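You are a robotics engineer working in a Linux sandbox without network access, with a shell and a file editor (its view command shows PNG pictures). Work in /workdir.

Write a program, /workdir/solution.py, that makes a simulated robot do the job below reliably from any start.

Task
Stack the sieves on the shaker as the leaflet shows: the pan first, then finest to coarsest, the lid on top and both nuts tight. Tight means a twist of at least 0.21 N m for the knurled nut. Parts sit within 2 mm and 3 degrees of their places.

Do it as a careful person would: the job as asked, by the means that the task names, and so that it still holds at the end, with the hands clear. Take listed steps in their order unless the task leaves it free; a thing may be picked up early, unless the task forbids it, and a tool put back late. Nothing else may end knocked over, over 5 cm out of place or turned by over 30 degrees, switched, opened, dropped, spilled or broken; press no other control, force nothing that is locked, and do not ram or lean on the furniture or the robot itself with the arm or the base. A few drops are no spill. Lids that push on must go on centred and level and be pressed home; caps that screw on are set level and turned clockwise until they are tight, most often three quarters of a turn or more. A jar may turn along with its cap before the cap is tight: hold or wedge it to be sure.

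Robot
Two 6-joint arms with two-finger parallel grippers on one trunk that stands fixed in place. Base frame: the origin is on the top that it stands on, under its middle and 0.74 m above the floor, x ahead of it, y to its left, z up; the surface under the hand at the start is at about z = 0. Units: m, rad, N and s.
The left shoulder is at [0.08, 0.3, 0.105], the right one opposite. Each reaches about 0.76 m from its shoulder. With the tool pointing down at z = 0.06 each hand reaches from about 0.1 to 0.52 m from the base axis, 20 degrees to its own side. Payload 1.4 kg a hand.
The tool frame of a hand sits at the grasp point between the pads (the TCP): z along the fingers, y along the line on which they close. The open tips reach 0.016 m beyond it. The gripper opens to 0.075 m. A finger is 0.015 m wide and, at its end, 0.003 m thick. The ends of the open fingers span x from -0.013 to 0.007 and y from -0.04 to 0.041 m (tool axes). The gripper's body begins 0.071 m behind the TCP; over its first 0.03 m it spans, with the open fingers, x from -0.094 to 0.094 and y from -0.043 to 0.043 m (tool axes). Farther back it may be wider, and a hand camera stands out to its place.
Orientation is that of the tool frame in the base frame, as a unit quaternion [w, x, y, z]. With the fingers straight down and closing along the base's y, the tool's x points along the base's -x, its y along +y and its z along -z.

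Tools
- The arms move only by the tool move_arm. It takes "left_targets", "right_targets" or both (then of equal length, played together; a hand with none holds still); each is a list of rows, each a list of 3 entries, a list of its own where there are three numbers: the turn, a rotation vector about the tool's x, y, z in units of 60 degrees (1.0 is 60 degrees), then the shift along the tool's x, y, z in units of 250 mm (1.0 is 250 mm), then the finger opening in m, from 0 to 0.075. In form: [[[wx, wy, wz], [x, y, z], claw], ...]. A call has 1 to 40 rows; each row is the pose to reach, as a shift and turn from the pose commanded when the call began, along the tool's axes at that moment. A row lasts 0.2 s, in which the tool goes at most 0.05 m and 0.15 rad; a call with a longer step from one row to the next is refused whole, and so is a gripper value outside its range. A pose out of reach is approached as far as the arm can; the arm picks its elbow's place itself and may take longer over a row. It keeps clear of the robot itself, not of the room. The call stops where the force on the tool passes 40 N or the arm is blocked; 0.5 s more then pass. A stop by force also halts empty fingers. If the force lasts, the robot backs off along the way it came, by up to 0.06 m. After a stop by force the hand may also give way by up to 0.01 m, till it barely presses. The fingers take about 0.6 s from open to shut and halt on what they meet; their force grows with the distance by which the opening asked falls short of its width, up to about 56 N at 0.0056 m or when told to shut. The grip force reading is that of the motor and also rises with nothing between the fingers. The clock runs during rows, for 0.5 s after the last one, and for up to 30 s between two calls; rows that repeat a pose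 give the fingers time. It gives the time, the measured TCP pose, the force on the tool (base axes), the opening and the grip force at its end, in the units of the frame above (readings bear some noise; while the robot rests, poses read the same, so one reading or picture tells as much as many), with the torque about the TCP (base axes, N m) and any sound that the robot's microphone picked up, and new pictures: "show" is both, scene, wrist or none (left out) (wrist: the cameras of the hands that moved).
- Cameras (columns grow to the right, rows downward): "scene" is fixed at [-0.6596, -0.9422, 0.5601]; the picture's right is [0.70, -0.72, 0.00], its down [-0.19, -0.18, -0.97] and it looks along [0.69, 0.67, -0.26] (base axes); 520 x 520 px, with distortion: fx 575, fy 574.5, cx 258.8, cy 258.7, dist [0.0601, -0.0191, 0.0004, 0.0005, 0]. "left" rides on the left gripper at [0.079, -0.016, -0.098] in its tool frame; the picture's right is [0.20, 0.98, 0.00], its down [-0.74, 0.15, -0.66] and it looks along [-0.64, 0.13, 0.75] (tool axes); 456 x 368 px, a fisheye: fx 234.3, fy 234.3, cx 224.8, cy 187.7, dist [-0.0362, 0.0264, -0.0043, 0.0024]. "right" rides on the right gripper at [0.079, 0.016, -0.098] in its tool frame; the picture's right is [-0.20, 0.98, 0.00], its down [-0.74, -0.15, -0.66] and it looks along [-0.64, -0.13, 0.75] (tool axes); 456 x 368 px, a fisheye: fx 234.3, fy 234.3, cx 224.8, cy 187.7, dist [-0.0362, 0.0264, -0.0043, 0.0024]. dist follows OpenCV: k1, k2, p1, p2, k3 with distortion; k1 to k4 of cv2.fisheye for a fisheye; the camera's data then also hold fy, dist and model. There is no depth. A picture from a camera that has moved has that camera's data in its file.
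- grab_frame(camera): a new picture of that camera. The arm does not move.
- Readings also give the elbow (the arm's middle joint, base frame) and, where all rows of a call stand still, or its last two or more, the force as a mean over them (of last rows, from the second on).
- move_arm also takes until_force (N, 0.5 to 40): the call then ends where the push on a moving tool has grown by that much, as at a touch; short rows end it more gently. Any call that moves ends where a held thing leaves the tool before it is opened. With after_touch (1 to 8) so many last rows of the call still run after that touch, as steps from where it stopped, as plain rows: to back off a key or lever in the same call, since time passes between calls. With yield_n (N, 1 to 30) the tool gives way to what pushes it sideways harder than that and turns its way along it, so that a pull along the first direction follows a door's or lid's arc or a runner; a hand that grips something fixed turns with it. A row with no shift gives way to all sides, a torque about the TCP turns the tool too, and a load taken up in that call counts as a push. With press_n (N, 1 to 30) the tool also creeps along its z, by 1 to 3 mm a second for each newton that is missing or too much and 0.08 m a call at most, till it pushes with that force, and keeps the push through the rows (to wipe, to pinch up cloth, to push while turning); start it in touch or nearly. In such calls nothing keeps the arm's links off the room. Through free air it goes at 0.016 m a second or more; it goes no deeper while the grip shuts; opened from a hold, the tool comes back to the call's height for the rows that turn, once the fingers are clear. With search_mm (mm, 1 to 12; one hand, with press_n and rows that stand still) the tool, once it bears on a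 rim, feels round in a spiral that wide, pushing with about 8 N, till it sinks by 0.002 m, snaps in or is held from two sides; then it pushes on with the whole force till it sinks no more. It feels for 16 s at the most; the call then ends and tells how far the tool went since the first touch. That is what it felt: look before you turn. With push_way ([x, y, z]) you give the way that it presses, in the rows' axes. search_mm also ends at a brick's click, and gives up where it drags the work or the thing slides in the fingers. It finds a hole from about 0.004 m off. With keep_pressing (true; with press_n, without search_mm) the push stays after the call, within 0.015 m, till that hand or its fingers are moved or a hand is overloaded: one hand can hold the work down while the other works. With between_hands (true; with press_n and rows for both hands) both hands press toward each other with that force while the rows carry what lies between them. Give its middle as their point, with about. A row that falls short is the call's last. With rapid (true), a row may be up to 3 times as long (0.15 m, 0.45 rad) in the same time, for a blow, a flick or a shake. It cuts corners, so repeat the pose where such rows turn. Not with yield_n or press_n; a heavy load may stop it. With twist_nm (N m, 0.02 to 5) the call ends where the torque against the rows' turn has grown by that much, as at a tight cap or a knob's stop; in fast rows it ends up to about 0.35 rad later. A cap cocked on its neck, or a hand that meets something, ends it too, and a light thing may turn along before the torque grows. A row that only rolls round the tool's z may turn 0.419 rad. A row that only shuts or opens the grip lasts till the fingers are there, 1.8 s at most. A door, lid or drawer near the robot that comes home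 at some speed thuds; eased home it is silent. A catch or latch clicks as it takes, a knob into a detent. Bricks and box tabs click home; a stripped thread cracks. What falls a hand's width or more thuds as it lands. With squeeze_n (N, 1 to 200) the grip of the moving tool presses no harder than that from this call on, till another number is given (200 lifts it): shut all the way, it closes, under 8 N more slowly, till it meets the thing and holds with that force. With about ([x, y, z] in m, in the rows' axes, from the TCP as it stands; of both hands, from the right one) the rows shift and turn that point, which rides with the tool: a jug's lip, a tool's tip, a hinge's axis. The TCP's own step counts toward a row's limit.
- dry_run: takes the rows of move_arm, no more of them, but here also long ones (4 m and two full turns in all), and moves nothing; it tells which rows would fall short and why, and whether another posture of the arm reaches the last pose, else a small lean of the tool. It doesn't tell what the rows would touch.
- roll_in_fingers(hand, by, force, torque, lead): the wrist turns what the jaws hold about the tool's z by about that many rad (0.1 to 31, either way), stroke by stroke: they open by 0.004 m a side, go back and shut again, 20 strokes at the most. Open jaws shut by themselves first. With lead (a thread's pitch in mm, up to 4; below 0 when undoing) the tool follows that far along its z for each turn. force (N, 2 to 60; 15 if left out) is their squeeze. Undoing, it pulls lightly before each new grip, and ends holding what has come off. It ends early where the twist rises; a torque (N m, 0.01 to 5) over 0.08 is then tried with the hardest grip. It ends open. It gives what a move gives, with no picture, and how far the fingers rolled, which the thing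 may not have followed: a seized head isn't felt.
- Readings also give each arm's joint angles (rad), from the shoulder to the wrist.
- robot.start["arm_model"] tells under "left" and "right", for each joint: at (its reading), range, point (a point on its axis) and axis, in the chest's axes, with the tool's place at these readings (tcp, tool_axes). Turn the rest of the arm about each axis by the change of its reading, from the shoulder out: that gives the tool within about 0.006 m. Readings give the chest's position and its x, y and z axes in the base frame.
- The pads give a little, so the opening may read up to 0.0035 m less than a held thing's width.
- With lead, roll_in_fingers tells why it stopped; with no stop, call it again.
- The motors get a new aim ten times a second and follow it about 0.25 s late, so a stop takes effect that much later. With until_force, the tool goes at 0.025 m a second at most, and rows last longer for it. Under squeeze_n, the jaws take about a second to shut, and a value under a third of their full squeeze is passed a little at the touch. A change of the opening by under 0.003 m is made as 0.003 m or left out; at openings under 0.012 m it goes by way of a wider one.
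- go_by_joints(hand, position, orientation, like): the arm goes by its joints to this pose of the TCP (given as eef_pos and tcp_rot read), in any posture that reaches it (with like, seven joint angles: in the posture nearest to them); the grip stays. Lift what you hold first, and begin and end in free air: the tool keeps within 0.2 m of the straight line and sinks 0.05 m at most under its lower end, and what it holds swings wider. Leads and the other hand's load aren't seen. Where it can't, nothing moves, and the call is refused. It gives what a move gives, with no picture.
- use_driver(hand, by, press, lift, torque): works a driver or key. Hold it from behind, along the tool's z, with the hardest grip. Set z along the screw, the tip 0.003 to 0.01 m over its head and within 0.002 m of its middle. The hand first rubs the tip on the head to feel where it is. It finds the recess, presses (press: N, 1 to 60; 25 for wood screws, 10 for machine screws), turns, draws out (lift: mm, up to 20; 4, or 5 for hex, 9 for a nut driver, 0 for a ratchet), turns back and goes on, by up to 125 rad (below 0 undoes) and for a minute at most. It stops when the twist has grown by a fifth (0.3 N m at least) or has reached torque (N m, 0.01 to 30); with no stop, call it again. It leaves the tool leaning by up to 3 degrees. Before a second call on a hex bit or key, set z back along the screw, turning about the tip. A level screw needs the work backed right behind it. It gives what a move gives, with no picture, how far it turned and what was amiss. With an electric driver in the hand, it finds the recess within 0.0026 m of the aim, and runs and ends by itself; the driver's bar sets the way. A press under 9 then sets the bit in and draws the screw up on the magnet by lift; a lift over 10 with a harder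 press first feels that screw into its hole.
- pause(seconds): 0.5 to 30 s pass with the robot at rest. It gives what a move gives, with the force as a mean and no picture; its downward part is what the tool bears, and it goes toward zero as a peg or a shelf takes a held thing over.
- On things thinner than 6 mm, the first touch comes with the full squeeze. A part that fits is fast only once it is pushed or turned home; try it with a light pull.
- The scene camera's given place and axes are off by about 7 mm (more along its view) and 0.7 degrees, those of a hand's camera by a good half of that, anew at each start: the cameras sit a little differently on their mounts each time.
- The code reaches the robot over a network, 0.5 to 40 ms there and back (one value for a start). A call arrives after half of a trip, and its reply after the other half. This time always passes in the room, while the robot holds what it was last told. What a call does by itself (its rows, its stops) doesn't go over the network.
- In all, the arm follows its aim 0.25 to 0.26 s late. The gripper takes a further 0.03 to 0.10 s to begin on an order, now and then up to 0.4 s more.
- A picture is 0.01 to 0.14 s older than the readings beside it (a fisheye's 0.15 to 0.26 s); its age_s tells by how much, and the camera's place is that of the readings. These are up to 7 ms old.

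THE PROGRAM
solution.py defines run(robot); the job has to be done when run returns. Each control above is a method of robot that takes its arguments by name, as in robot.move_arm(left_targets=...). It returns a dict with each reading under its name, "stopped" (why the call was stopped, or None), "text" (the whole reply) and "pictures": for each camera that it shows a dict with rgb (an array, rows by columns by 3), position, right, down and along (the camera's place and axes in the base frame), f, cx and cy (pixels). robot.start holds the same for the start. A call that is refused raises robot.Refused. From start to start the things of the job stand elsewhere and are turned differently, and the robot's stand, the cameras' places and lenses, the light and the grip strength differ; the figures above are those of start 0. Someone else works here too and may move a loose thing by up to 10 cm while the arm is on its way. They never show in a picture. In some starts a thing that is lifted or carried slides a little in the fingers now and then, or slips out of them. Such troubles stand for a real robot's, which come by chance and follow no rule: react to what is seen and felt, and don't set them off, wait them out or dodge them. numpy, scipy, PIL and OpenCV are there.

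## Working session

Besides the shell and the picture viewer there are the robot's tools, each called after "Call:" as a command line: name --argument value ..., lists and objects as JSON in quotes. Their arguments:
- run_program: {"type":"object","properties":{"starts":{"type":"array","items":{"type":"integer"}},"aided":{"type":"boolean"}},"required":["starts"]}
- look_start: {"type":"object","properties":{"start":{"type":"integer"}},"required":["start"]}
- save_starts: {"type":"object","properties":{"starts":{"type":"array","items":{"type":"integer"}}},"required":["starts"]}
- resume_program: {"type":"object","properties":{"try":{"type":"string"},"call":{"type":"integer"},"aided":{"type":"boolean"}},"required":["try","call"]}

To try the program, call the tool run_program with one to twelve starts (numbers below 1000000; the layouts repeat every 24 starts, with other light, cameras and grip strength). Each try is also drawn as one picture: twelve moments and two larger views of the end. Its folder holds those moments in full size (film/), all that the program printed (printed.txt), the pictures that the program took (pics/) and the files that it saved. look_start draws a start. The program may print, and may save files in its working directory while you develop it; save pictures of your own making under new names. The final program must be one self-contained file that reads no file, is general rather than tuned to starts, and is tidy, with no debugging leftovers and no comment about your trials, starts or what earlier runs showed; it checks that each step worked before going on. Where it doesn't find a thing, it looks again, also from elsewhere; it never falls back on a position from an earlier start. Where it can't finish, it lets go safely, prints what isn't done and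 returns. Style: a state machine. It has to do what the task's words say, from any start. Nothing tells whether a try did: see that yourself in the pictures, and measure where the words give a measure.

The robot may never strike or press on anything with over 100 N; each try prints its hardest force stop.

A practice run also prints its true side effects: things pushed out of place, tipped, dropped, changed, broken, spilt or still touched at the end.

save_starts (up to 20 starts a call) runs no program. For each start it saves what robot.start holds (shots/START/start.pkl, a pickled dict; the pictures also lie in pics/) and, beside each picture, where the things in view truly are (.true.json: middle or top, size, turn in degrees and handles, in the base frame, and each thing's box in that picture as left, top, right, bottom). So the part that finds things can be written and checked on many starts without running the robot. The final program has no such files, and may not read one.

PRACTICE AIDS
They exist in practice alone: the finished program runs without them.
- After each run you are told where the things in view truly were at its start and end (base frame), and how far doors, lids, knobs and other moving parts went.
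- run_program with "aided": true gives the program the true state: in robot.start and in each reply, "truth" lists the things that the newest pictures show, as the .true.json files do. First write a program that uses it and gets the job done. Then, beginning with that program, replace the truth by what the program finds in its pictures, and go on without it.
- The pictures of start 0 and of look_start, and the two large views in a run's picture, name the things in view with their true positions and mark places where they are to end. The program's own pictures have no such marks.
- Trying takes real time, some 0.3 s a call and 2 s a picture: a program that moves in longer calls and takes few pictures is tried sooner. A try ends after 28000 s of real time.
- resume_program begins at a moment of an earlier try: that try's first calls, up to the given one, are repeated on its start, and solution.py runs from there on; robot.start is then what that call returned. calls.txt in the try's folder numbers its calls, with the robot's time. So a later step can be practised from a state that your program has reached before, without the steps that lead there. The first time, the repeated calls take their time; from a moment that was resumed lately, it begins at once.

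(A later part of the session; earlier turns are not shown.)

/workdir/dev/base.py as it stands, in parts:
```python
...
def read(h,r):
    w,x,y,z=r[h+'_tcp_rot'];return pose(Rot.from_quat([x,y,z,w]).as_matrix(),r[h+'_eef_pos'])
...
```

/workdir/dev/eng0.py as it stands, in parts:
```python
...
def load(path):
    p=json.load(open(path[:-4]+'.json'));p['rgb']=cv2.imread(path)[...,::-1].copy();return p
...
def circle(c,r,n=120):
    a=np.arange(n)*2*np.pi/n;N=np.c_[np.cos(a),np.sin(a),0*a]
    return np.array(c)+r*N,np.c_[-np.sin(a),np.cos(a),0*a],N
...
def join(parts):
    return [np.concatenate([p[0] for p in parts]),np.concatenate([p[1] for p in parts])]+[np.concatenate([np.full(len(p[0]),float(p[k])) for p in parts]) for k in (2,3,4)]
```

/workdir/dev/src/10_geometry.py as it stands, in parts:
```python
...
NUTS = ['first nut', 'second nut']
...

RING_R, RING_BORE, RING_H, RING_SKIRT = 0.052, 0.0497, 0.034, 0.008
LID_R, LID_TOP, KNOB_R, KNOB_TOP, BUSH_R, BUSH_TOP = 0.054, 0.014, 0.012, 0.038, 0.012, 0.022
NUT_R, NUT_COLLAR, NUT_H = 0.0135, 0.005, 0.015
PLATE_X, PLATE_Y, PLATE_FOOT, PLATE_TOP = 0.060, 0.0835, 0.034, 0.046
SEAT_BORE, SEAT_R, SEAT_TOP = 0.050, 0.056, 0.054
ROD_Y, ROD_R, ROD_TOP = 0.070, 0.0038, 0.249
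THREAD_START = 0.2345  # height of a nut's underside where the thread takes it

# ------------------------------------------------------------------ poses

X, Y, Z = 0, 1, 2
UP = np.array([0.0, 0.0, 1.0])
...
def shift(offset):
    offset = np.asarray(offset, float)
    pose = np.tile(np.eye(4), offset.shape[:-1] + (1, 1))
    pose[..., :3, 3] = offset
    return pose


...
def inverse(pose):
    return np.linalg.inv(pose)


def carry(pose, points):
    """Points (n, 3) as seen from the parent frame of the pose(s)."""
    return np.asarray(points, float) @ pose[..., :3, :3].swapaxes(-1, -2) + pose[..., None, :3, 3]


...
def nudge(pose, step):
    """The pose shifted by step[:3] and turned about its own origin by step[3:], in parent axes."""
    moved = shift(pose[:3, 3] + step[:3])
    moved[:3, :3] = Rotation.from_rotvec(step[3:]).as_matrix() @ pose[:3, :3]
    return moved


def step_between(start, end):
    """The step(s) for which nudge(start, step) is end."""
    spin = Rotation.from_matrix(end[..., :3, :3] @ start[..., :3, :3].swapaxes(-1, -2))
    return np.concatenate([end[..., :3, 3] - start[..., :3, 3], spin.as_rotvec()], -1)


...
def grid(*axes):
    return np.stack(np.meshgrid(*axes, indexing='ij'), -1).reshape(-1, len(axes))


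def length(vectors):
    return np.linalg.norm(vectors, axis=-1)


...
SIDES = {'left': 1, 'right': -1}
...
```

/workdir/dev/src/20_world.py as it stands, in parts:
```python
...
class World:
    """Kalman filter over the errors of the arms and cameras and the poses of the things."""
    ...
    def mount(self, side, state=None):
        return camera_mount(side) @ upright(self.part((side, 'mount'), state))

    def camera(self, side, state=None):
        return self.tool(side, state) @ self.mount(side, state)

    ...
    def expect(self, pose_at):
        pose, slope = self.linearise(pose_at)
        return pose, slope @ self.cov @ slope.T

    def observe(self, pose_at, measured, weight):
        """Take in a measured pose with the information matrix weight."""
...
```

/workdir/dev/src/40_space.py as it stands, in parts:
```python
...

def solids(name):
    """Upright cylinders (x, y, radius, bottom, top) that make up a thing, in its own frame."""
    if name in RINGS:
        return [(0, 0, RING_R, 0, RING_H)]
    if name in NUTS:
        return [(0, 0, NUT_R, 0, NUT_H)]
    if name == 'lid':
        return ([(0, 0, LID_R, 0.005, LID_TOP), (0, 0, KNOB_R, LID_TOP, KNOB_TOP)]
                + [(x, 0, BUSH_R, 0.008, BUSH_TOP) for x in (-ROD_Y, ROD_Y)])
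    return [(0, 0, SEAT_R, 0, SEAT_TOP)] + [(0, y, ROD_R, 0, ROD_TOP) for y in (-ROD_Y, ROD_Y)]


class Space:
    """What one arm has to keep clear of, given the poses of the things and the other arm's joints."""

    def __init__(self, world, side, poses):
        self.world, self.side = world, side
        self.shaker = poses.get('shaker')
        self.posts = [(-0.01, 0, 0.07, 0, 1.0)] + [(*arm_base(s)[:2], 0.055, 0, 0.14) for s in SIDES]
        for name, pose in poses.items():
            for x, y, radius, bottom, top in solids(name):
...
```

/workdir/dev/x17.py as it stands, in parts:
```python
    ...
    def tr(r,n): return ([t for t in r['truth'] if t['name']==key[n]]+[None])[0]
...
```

View /workdir/view/a.png

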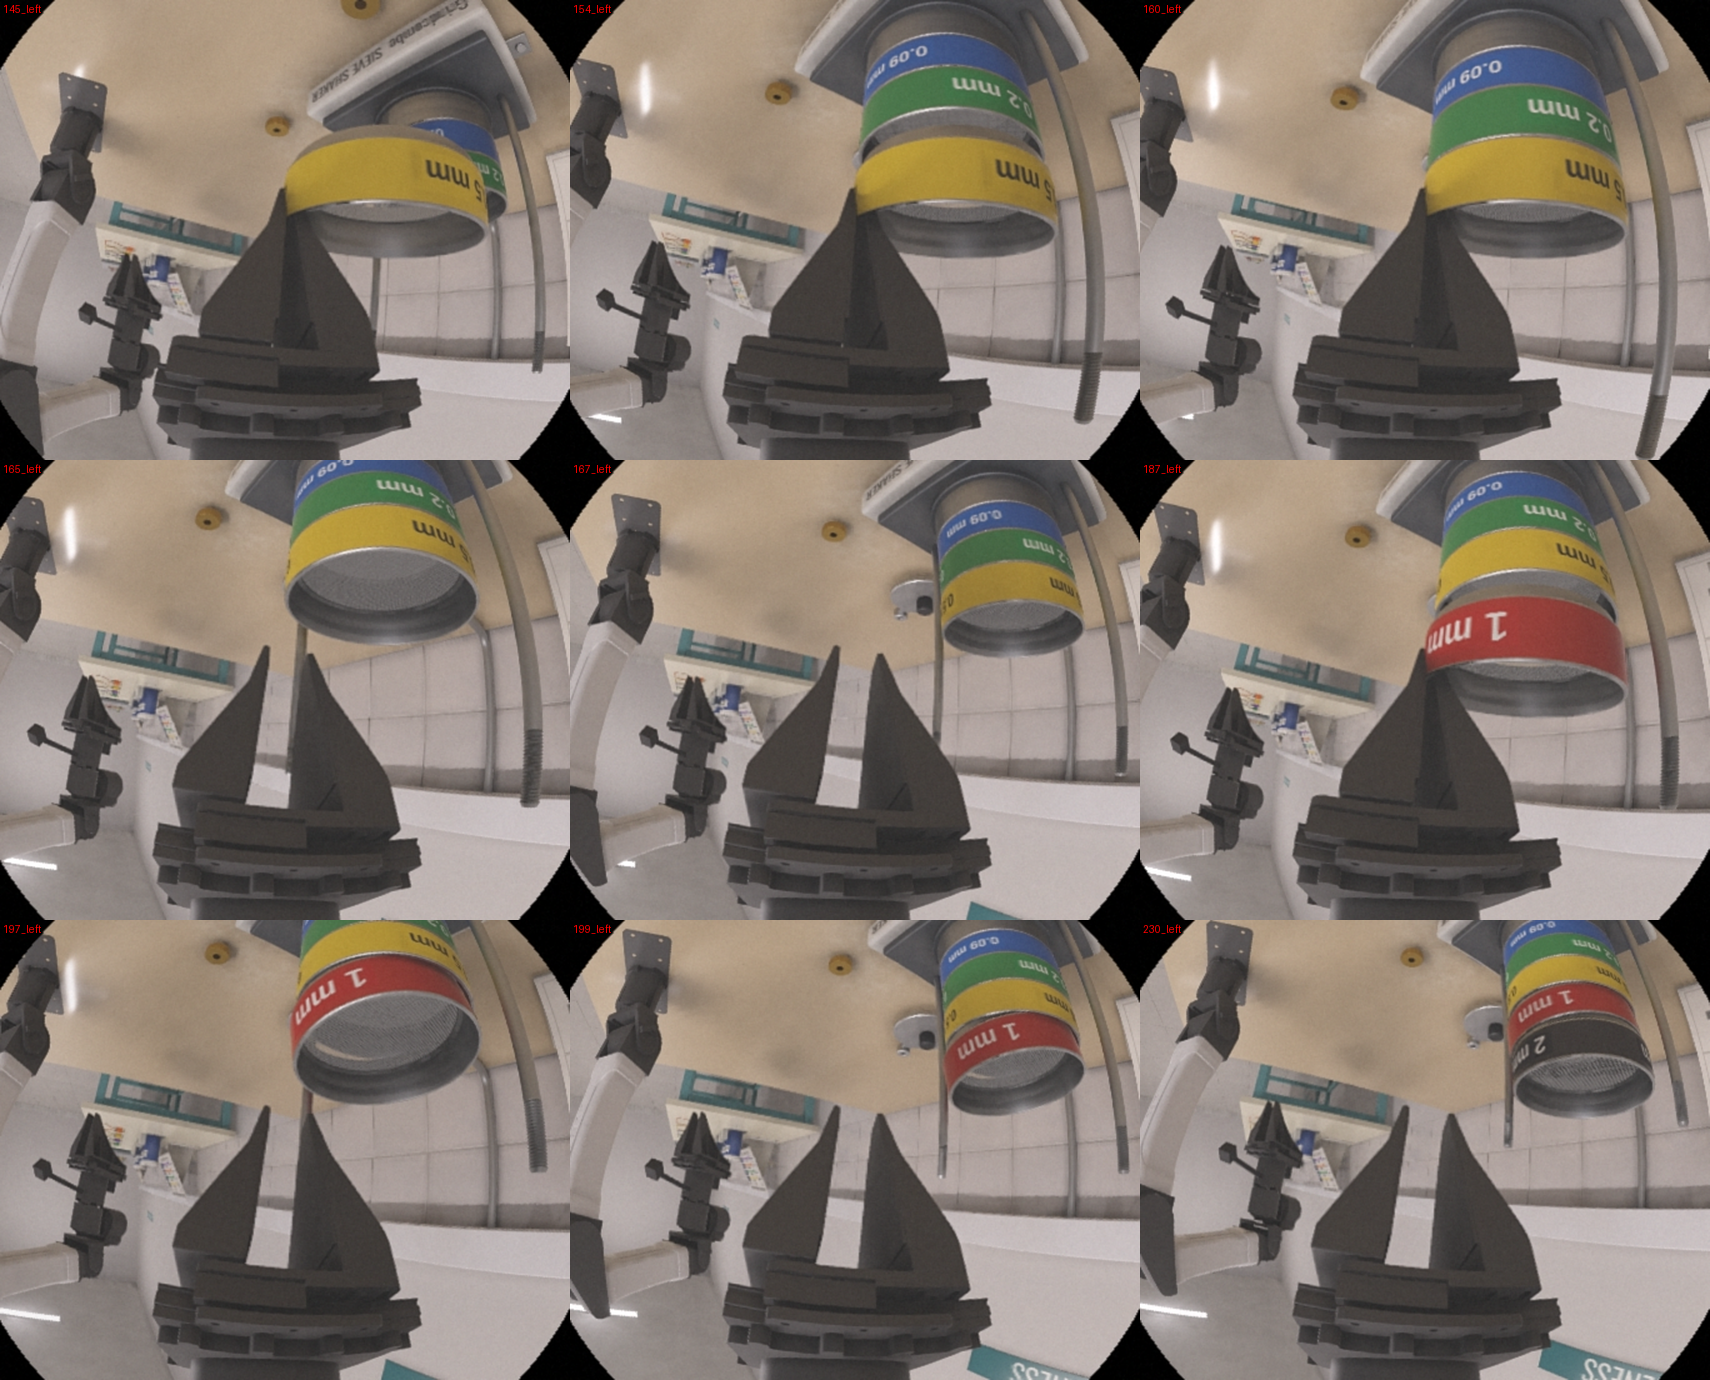

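```bash
cd /workdir; python - <<'E'
s=open('/workdir/dev/src/10_geometry.py').read()
a=s.index('RING_R, RING_BORE');b=s.index('# ------------------------------------------------------------------ poses')
s=s[:a]+'''RING_R, RING_BORE, RING_H, RING_SKIRT = 0.052, 0.0497, 0.034, 0.008
BAND_R, BAND_FOOT, BAND_TOP = 0.0522, 0.009, 0.033
LID_R, LID_SKIRT, LID_TOP, KNOB_R, KNOB_TOP = 0.054, 0.006, 0.014, 0.012, 0.038
BUSH_R, BUSH_BORE, BUSH_TOP = 0.012, 0.0045, 0.022
NUT_R, NUT_BORE, NUT_H, COLLAR_R, COLLAR_H = 0.0135, 0.004, 0.015, 0.008, 0.005
PLATE_X, PLATE_Y, PLATE_FOOT, PLATE_TOP = 0.060, 0.0835, 0.034, 0.046
SEAT_BORE, SEAT_R, SEAT_TOP = 0.050, 0.056, 0.055
ROD_Y, ROD_R, ROD_TOP = 0.070, 0.0038, 0.2495
THREAD_START = 0.2345  # height of a nut's underside where the thread takes it

'''+s[b:]
open('/workdir/dev/src/10_geometry.py','w').write(s)
s=open('/workdir/dev/src/40_space.py').read()
a=s.index('def solids(name)');b=s.index('class Space')
s=s[:a]+s[b:]
open('/workdir/dev/src/40_space.py','w').write(s)
E
cat > dev/src/30_models.py <<'E'
# ------------------------------------------------------------------ what the things look like

# A tint says how brightness, red minus green and green minus blue change towards the inside of an edge.
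DARK, BRIGHT, ANY, BRASS = (-1, 0, 0), (1, 0, 0), (1, 1.5, 1.5), (0, 0.6, 1.2)
BAND_TINT = {'blue sieve': (0, -0.33, -0.94), 'green sieve': (0, -0.73, 0.68), 'yellow sieve': (0, 0.24, 0.97),
             'red sieve': (0, 1, 0), 'black sieve': DARK}
FINGER_Z = np.array([0.014, 0.006, -0.004, -0.016, -0.030])
FINGER_THICK = np.array([0.003, 0.004, 0.006, 0.010, 0.016])
FINGER_BACK = np.array([-0.013, -0.016, -0.021, -0.031, -0.048])
FINGER_FRONT, FINGER_END = 0.007, 0.016


def solids(name):
    """Upright cylinders (x, y, radius, bottom, top) that make up a thing, in its own frame."""
    if name in NUTS:
        return [(0, 0, NUT_R, COLLAR_H, NUT_H), (0, 0, COLLAR_R, 0, COLLAR_H)]
    if name == 'lid':
        return ([(0, 0, LID_R, LID_SKIRT, LID_TOP), (0, 0, 0.049, 0, LID_SKIRT), (0, 0, KNOB_R, LID_TOP, KNOB_TOP)]
                + [(x, 0, BUSH_R, LID_SKIRT, BUSH_TOP) for x in (-ROD_Y, ROD_Y)])
    if name == 'shaker':
        return [(0, 0, PLATE_X, 0, PLATE_TOP)] + [(0, y, ROD_R, 0, ROD_TOP) for y in (-ROD_Y, ROD_Y)]
    return [(0, 0, RING_R, RING_SKIRT, RING_H), (0, 0, 0.049, 0, RING_SKIRT)]


def edge(points, along, inward, tint):
    """Samples of an edge: the point, the stretch that it stands for, the way to the inside (or 0) and the tint."""
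    return np.stack(np.broadcast_arrays(points, along, np.asarray(inward, float), np.asarray(tint, float)), 1)


def line(start, end, inward, tint, count):
    start, end = np.asarray(start, float), np.asarray(end, float)
    along = (end - start) / count
    return edge(start + (np.arange(count)[:, None] + 0.5) * along, along, inward, tint)


def arc(eye, centre, radius, facing, inward, tint, count=72):
    """A level circle: its near side (facing 1), far side (-1) or all of it (0); inward is (to the axis, up)."""
    angle = (np.arange(count) + 0.5) * 2 * np.pi / count
    out = np.c_[np.cos(angle), np.sin(angle), np.zeros(count)]
    points = np.asarray(centre, float) + radius * out
    samples = edge(points, np.cross(UP, out) * radius * 2 * np.pi / count, inward[1] * UP - inward[0] * out, tint)
    return samples[facing * (out * (eye - points)).sum(1) >= abs(facing) * 0.08 * length(eye - points)]


def flanks(eye, centre, radius, bottom, top, tint, count=6):
    """The two outlines of an upright cylinder."""
    to_eye = eye[:2] - centre
    spread = np.arccos(min(radius / length(to_eye), 1))
    lines = []
    for angle in np.arctan2(to_eye[1], to_eye[0]) + np.array([spread, -spread]):
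        out = np.array([np.cos(angle), np.sin(angle), 0])
        foot = np.r_[centre, 0] + radius * out
        lines.append(line(foot + bottom * UP, foot + top * UP, -out * (tint != ANY), tint, count))
    return np.vstack(lines)


def ring_edges(name, eye):
    edges = [arc(eye, (0, 0, RING_H), RING_BORE, 0, (1, 0), DARK), arc(eye, (0, 0, RING_H), RING_R, -1, (0, 0), ANY)]
    if name in BAND_TINT:
        tint = BAND_TINT[name]
        return edges + [arc(eye, (0, 0, BAND_TOP), BAND_R, 1, (0, -1), tint, 120),
                        arc(eye, (0, 0, BAND_FOOT), BAND_R, 1, (0, 1), tint, 120),
                        flanks(eye, (0, 0), BAND_R, BAND_FOOT + 0.001, BAND_TOP - 0.001, tint)]
    edges += [flanks(eye, (0, 0), RING_R, RING_SKIRT + 0.001, RING_H - 0.002, ANY)]
    return edges + [arc(eye, (0, 0, RING_H), RING_R, 1, *(((1, 0), BRIGHT) if name == 'pan' else ((0, 0), ANY)))]


def lid_edges(eye):
    edges = [arc(eye, (0, 0, LID_TOP), LID_R, 0, (0, 0), ANY, 96),
             arc(eye, (0, 0, KNOB_TOP), KNOB_R, -1, (1, 0), DARK, 30),
             arc(eye, (0, 0, LID_TOP), KNOB_R, 1, (1, 0), DARK, 30),
             flanks(eye, (0, 0), KNOB_R, LID_TOP + 0.002, KNOB_TOP - 0.002, DARK)]
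    for x in (-ROD_Y, ROD_Y):
        edges += [arc(eye, (x, 0, BUSH_TOP), BUSH_R, 0, (0, 0), ANY, 24),
                  arc(eye, (x, 0, LID_SKIRT), BUSH_R, 1, (0, 0), ANY, 24),
                  arc(eye, (x, 0, BUSH_TOP), BUSH_BORE, 0, (1, 0), DARK, 16),
                  flanks(eye, (x, 0), BUSH_R, LID_SKIRT + 0.001, BUSH_TOP - 0.001, ANY)]
    return edges


def nut_edges(eye):
    return [arc(eye, (0, 0, NUT_H), NUT_R, -1, (1, 0), BRASS, 40),
            arc(eye, (0, 0, COLLAR_H), NUT_R, 1, (1, 0), BRASS, 40),
            arc(eye, (0, 0, 0), COLLAR_R, 1, (1, 0), BRASS, 24),
            arc(eye, (0, 0, NUT_H), NUT_BORE, 0, (1, 0), tuple(-0.7 * np.array(BRASS)), 16),
            flanks(eye, (0, 0), NUT_R, COLLAR_H + 0.001, NUT_H - 0.001, BRASS, 4)]


def shaker_edges(eye):
    edges = [arc(eye, (0, 0, SEAT_TOP), SEAT_BORE, 0, (1, 0), (-2, 0, 0)),
             arc(eye, (0, 0, SEAT_TOP), SEAT_R, 1, (1, 0), (2, 0, 0)),
             arc(eye, (0, 0, PLATE_TOP), SEAT_BORE, -1, (1, 0), (2, 0, 0))]
    corners = np.array([(1, -1), (1, 1), (-1, 1), (-1, -1)]) * [PLATE_X, PLATE_Y]
    for start, end in zip(corners, np.roll(corners, -1, 0)):
        out = np.r_[start + end, 0] / length(start + end)
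        height = PLATE_FOOT if out[:2] @ (eye[:2] - start) > 0 else PLATE_TOP
        margin = 0.04 * (end - start)
        edges.append(line([*start + margin, height], [*end - margin, height], -out, DARK, 30))
    for y in (-ROD_Y, ROD_Y):
        edges += [flanks(eye, (0, y), ROD_R, 0.06, ROD_TOP - 0.004, ANY, 45),
                  arc(eye, (0, y, ROD_TOP - 0.0005), ROD_R - 0.0008, -1 if eye[2] > ROD_TOP else 1, (0, 0), ANY, 10)]
    return edges


def finger_edges(gap):
    edges = []
    for sign in (1, -1):
        outer = np.c_[np.full(len(FINGER_Z), FINGER_FRONT), sign * (gap / 2 + FINGER_THICK), FINGER_Z]
        inner = np.c_[FINGER_BACK, np.full(len(FINGER_Z), sign * gap / 2), FINGER_Z]
        for points, inward in ((outer, -sign), (inner, sign)):
            edges += [line(a, b, (0, inward, 0), DARK, 6) for a, b in zip(points, points[1:])]
        tip = np.array([FINGER_FRONT, sign * gap / 2, FINGER_END])
        edges.append(line(tip, tip + [0, sign * 0.0025, 0], -UP, DARK, 3))
    return np.vstack(edges)


def hand_hulls(gap):
    """Convex pieces of the hand that its camera sees, in the tool frame."""
    cuts = [(-0.013, 0.003, 0.016), (-0.025, 0.007, -0.01), (-0.075, 0.026, -0.052), (-0.088, 0.026, -0.068)]
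    rings = np.array([[(x, y + gap / 2, z) for x in (back, 0.008) for y in (0, thick)] for back, thick, z in cuts])
    fingers = [np.vstack(rings[k:k + 2]) * [1, sign, 1] for k in range(3) for sign in (1, -1)]
    return fingers + [grid((-0.09, 0.01), np.linspace(-0.05, 0.05, 5), (-0.063, -0.16))]


def unhidden(points, eye, blocks):
    """Which points can be seen from the eye past the cylinders."""
    free = np.ones(len(points), bool)
    sight = eye - points
    for x, y, radius, bottom, top in blocks:
        first, last = np.sort((np.array([[bottom + 0.0006], [top - 0.0006]]) - points[:, 2]) / sight[:, 2], 0).clip(0, 1)
        offset = points[:, :2] - (x, y)
        nearest = np.clip(-(offset * sight[:, :2]).sum(1) / (sight[:, :2] ** 2).sum(1), first, last)
        free &= (last <= first) | (length(offset + nearest[:, None] * sight[:, :2]) > radius - 0.0006)
    return free


def thing_edges(name, eye):
    """The edges of a thing that show from an eye in its own frame."""
    if name in NUTS:
        edges = nut_edges(eye)
    elif name == 'lid':
        edges = lid_edges(eye)
    elif name == 'shaker':
        edges = shaker_edges(eye)
    else:
        edges = ring_edges(name, eye)
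    edges = np.vstack(edges)
    return edges[unhidden(edges[:, 0], eye, solids(name))]


E
cat > dev/src/32_view.py <<'E'
# ------------------------------------------------------------------ fitting edges in a picture

FAINT = 0.025  # relative change of brightness per pixel at which an edge counts half


class Fit:
    """A pose in the camera frame, its information matrix, the share and the pixel length of the edges found."""

    def __init__(self, pose, weight, score, extent, surprise):
        self.pose, self.weight, self.score, self.extent, self.surprise = pose, weight, score, extent, surprise
        self.merit = score - 0.004 * surprise


class View:
    """One fisheye picture of a hand camera."""

    def __init__(self, picture, gains):
        self.focal = np.array([picture['f'], picture.get('fy', picture['f'])])
        self.centre = np.array([picture['cx'], picture['cy']])
        self.dist = picture['dist']
        self.rgb = cv2.GaussianBlur(picture['rgb'].astype(np.float32) * np.float32(gains), (0, 0), 0.6)
        red, green, blue = np.moveaxis(self.rgb, 2, 0)
        self.planes = np.dstack([self.rgb.mean(2), red - green, green - blue])
        self.all_pixels = np.dstack(np.mgrid[:red.shape[0], :red.shape[1]][::-1])
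        self.valid = length((self.all_pixels - self.centre) / self.focal) < 1.01
        self.valid[:3] = self.valid[-3:] = self.valid[:, :3] = self.valid[:, -3:] = False
        self.blockers = {}  # name: the camera's pose in that thing's frame, inverted
        self.slopes = {}

    def bend(self, angle):
        square = angle * angle
        k1, k2, k3, k4 = self.dist
        return 1 + square * (k1 + square * (k2 + square * (k3 + square * k4)))

    def pixels(self, points):
        aside = np.hypot(points[..., 0], points[..., 1]) + 1e-9
        angle = np.arctan2(aside, points[..., 2])
        return self.centre + self.focal * points[..., :2] * (angle * self.bend(angle) / aside)[..., None]

    def rays(self, pixels):
        offset = (pixels - self.centre) / self.focal
        angle = bent = length(offset) + 1e-9
        for _ in range(6):
            angle = bent / self.bend(angle)
        return np.concatenate([offset * (np.sin(angle) / bent)[..., None], np.cos(angle)[..., None]], -1)

    def cells(self, pixels):
        rows, columns = self.valid.shape
        return (np.clip(pixels[..., 1] + 0.5, 0, rows - 1).astype(int), np.clip(pixels[..., 0] + 0.5, 0, columns - 1).astype(int))

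    def mask_hand(self, mount, gap):
        mask = np.zeros(self.valid.shape, np.uint8)
        for hull in hand_hulls(gap):
            cv2.fillConvexPoly(mask, cv2.convexHull(self.pixels(carry(inverse(mount), hull)).round().astype(np.int32)), 1)
        self.valid &= cv2.dilate(mask, cv2.getStructuringElement(cv2.MORPH_ELLIPSE, (7, 7))) == 0

    def shows(self, points, but=None):
        """Which points of the camera frame lie in the picture, hidden by neither the hand nor another thing."""
        free = self.valid[self.cells(self.pixels(points))]
        for name, pose in self.blockers.items():
            if name != but and free.any():
                into = inverse(pose)
                free &= unhidden(carry(into, points), into[:3, 3], solids(name))
        return free

    def project(self, edges, pose):
        """Pixels, normals (towards the inside) and pixel lengths of edge samples at the pose(s)."""
        pixels, ahead, inside = (self.pixels(carry(pose, edges[:, 0] + 0.01 * way))
                                 for way in (0, edges[:, 1], 0.01 * edges[:, 2]))
        along = (ahead - pixels) * 100
        stretch = length(along) + 1e-9
        normals = along[..., ::-1] * [1, -1] / stretch[..., None]
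        normals *= np.where((normals * (inside - pixels)).sum(-1) < 0, -1, 1)[..., None]
        return pixels, normals, stretch

    def motion(self, edges, pose, normals):
        """How far each sample moves along its normal for a step of the pose."""
        points = carry(pose, edges[:, 0])
        moved = self.pixels(points + 1e-6 * np.eye(3)[:, None]) - self.pixels(points)
        by_shift = (moved * normals).sum(-1).T / 1e-6
        return np.c_[by_shift, np.cross(points - pose[:3, 3], by_shift)]

    @staticmethod
    def response(slope, edges):
        tinted = slope * edges[:, 3]
        return np.where(edges[:, 2].any(1), tinted.sum(-1).clip(0), length(tinted))

    def match(self, edges, poses, blur):
        """A quick score of how well the edges fit at each of many poses."""
        if blur not in self.slopes:
            soft = cv2.GaussianBlur(self.planes, (0, 0), blur)
            scale = np.hypot(1, blur) / 8 / (soft[..., :1] + 20)
            self.slopes[blur] = [cv2.Sobel(soft, -1, 1 - k, k) * scale for k in (0, 1)]
        scores = []
        for batch in np.array_split(poses, len(poses) // 1000 + 1):
            pixels, normals, stretch = self.project(edges, batch)
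            cells = self.cells(pixels)
            right, down = (slope[cells] for slope in self.slopes[blur])
            across = self.response(right * normals[..., :1] + down * normals[..., 1:], edges) ** 2
            astray = length((down * normals[..., :1] - right * normals[..., 1:]) * edges[:, 3]) ** 2
            each = np.where(self.valid[cells], across / (across + 6 * astray + FAINT ** 2), 0.25)
            scores.append((each * stretch).sum(1) / stretch.sum(1))
        return np.concatenate(scores)

    def offsets(self, edges, pixels, normals, reach):
        """For each sample the way along its normal to the likeliest edge, and the trust in it."""
        half = int(np.ceil(5 * reach)) + 2
        way = np.arange(-half, half + 1)[:, None] * 0.5
        along = normals[:, ::-1] * [1, -1]
        profile = sum(cv2.remap(self.planes, np.float32(pixels + way[..., None] * normals + side * along), None,
                                cv2.INTER_LINEAR, borderMode=cv2.BORDER_REPLICATE) for side in (-1.2, 0, 1.2)) / 3
        strength = self.response((profile[2:] - profile[:-2]) / (profile[..., :1].mean(0) + 20), edges)
        before, here, after = strength[:-2], strength[1:-1], strength[2:]
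        peak = (here > before) & (here >= after)
        place = way[2:-2] + 0.25 * peak * (before - after) / np.minimum(before - 2 * here + after, -1e-9)
        trust = peak * here ** 2 / (here ** 2 + FAINT ** 2) * np.exp(-0.5 * (place / reach) ** 2)
        best = (trust * here ** 0.3).argmax(0), np.arange(len(edges))
        return place[best], trust[best]

    def visible(self, name, pose, edges=None):
        edges = thing_edges(name, inverse(pose)[:3, 3]) if edges is None else edges
        return edges[self.shows(carry(pose, edges[:, 0]), name)]

    def refine(self, name, pose, expected, cov, edges=None):
        stiffness = np.linalg.inv(cov + 1e-9 * np.eye(6))
        for reach in (2.5, 1.8, 1.3, 1.0, 0.8, 0.8):
            seen = self.visible(name, pose, edges)
            if len(seen) < 8:
                return None
            pixels, normals, stretch = self.project(seen, pose)
            offset, trust = self.offsets(seen, pixels, normals, reach)
            motion = self.motion(seen, pose, normals)
            weighted = motion.T * trust * np.minimum(stretch / 3, 1) / (1.2 * reach) ** 2
            weight, pull = weighted @ motion, weighted @ offset
            alone = nudge(pose, np.linalg.solve(weight + np.diag([400] * 3 + [25] * 3), pull))
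            pose = nudge(pose, np.linalg.solve(weight + stiffness, pull - stiffness @ step_between(expected, pose)))
        drift = step_between(expected, pose)
        return Fit(alone, weight, trust @ stretch / stretch.sum(), stretch.sum(), drift @ stiffness @ drift)

    def fit(self, name, expected, cov, edges=None):
        """Find a thing near its expected pose in the camera frame; None if too little of it shows."""
        seen = self.visible(name, expected, edges)
        if len(seen) < 8:
            return None
        motion = self.motion(seen, expected, self.project(seen, expected)[1])
        root = np.linalg.cholesky(cov + 1e-9 * np.eye(6))
        _, spread, ways = np.linalg.svd(motion @ root / np.sqrt(len(seen)), full_matrices=False)
        starts = [expected]
        if spread[0] > 0.7:
            spread = spread[:4].clip(1e-6)
            pitch = 1.5
            while np.prod(2 * np.floor(3 * spread / pitch) + 1) > 4000:
                pitch *= 1.15
            tries = grid(*[np.arange(-int(3 * s / pitch), int(3 * s / pitch) + 1) * pitch / s for s in spread])
            tries = tries[length(tries) < 3.3]
            steps = tries @ ways[:4] @ root.T
            poses = shift(expected[:3, 3] + steps[:, :3])
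            poses[:, :3, :3] = Rotation.from_rotvec(steps[:, 3:]).as_matrix() @ expected[:3, :3]
            scores = self.match(seen[::len(seen) // 70 + 1], poses, 1.0 if pitch < 2 else 2.0) - 0.004 * length(tries) ** 2
            for _ in range(3):
                best = scores.argmax()
                if scores[best] > 0.15:
                    starts.append(poses[best])
                scores[length((tries - tries[best]) * spread) < 2.2 * pitch] = -1
        fits = [self.refine(name, start, expected, cov, edges) for start in starts]
        return max((fit for fit in fits if fit), key=lambda fit: fit.merit, default=None)


E
cat > dev/lib.py <<'E'
import glob,pickle,json,time,sys,os
exec(compile(''.join(open(f).read() for f in sorted(glob.glob('/workdir/dev/src/*.py'))),'src','exec'))
np.set_printoptions(precision=4,suppress=True,linewidth=200)
def loadpic(path):
    p=json.load(open(path[:-4]+'.json'));p['rgb']=cv2.imread(path)[...,::-1].copy();return p
def overlay(v,items,sc=3,box=None,text=''):
    im=cv2.resize(np.clip(v.rgb,0,255).astype(np.uint8)[...,::-1],None,fx=sc,fy=sc,interpolation=cv2.INTER_CUBIC)
    for name,pose,edges in items:
        e=v.visible(name,pose,edges)
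        if len(e)<2: continue
        px,n,st=v.project(e,pose);o,t=v.offsets(e,px,n,.8)
        for p,k in zip(px,t): cv2.circle(im,tuple(np.round(((p+.5)*sc-.5)*16).astype(int)),12,(0,255,0) if k>.45 else (0,0,255),-1,cv2.LINE_AA,4)
    if box: im=im[box[1]*sc:box[3]*sc,box[0]*sc:box[2]*sc].copy()
    cv2.putText(im,text,(5,15),0,.5,(255,0,255),1);return im
def tile(ims,cols,out='/workdir/view/a.png'):
    h=max(i.shape[0] for i in ims);w=max(i.shape[1] for i in ims);M=np.zeros((h*((len(ims)+cols-1)//cols),w*cols,3),np.uint8)
    for k,i in enumerate(ims): M[k//cols*h:k//cols*h+i.shape[0],k%cols*w:k%cols*w+i.shape[1]]=i
    cv2.imwrite(out,M)
def getp(k): return globals()[k] if isinstance(k,str) else globals()[k[0]][k[1]]
def setp(k,v):
    if isinstance(k,str): globals()[k]=v
    else: globals()[k[0]][k[1]]=v
def tune(obs,free,reaches=(2.5,1.8,1.3,1,.8,.8),sd=.003):
    """obs: list of [view, [(name, T_world, edgefn or None)], camera pose inverse (world in cam), prior sd(6)] ; free: constants"""
    p0=np.array([getp(k) for k in free]);T0=[o[2].copy() for o in obs];n=len(free)
    for reach in reaches:
        H=np.eye(n)/sd**2;g=-(np.array([getp(k) for k in free])-p0)/sd**2;back=[];sc=[]
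        for o,t0 in zip(obs,T0):
            v,items,T,ps=o;Hh=np.zeros((n+6,n+6));gg=np.zeros(n+6);tw=ts=1e-9
            for name,P,fn in items:
                pose=T@P;eye=inverse(pose)[:3,3];f=(lambda:thing_edges(name,eye)) if fn is None else fn
                e=f();m=v.shows(carry(pose,e[:,0]),name);e0=e[m]
                if len(e0)<5: continue
                px,nr,st=v.project(e0,pose);off,tr=v.offsets(e0,px,nr,reach);J=[]
                for k in free:
                    x=getp(k);setp(k,x+1e-7);e1=f();setp(k,x)
                    J.append(((v.pixels(carry(pose,e1[m][:,0]))-px)*nr).sum(1)/1e-7 if len(e1)==len(e) else 0*off)
                M=v.motion(e0,pose,nr);M[:,3:]+=np.cross(pose[:3,3]-T[:3,3],M[:,:3]);J=np.c_[np.array(J).T.reshape(len(off),n),M];W=J.T*tr*np.minimum(st/3,1)/(1.2*reach)**2
                Hh+=W@J;gg+=W@off;tw+=tr@st;ts+=st.sum()
            S=np.linalg.inv(ps) if np.ndim(ps)==2 else np.diag(1/np.square(ps));Hh[n:,n:]+=S;gg[n:]-=S@step_between(t0,T);A=np.linalg.inv(Hh[n:,n:]);B=Hh[:n,n:]
            H+=Hh[:n,:n]-B@A@B.T;g+=gg[:n]-B@A@gg[n:];back.append((A,B,gg[n:]));sc.append(tw/ts)
        d=np.linalg.solve(H,g) if n else g
        for k,x in zip(free,d): setp(k,getp(k)+x)
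        for o,(A,B,gg) in zip(obs,back): o[2]=nudge(o[2],A@(gg-B.T@d))
    e=np.sqrt(np.diag(np.linalg.inv(H))) if n else []
    print(' '.join(f"{k if isinstance(k,str) else k[0]+str(k[1])}={getp(k)*1000:.2f}({s*1000:.2f})" for k,s in zip(free,e)),'score %.2f..%.2f..%.2f'%(min(sc),np.median(sc),max(sc)))
    return sc
E
cat > dev/t14.py <<'E'
from lib import *
obs=[];raw=[]
for s in range(24):
    d=pickle.load(open(f'/workdir/shots/{s}/start.pkl','rb'))
    for h in SIDES: raw.append((h,d['pictures'][h],d[h+'_finger_gap']))
t=time.time()
for h,p,gap in raw:
    v=View(p,[1,1,1]);w=World({h:np.zeros(6) for h in SIDES});fn=lambda s,h=h:inverse(w.mount(h,s));T,cov=w.expect(fn)
    f=v.fit('fingers',T,cov,finger_edges(gap));w.observe(fn,f.pose,f.weight)
    obs.append([v,[('fingers',np.eye(4),lambda gap=gap:finger_edges(gap))],fn(None),cov,T,f.score])
print(time.time()-t,np.round([o[5] for o in obs],2))
pickle.dump([(o[2],o[3],o[4]) for o in obs],open('/tmp/f.pkl','wb'))
ims=[overlay(o[0],[('fingers',o[2],finger_edges(.075))],2,(80,110,380,300)) for o in obs[:12]];tile(ims,3)
E
cd dev; python t14.py
```

```text
4.060602903366089 [0.72 0.72 0.72 0.72 0.71 0.73 0.71 0.73 0.69 0.74 0.69 0.72 0.72 0.69 0.72 0.73 0.73 0.68 0.69 0.68 0.71 0.72 0.72 0.75 0.66 0.72 0.74 0.72 0.71 0.7  0.73 0.73 0.73 0.71 0.7  0.73 0.71 0.74 0.7
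 0.74 0.72 0.74 0.69 0.73 0.71 0.74 0.68 0.71]
```

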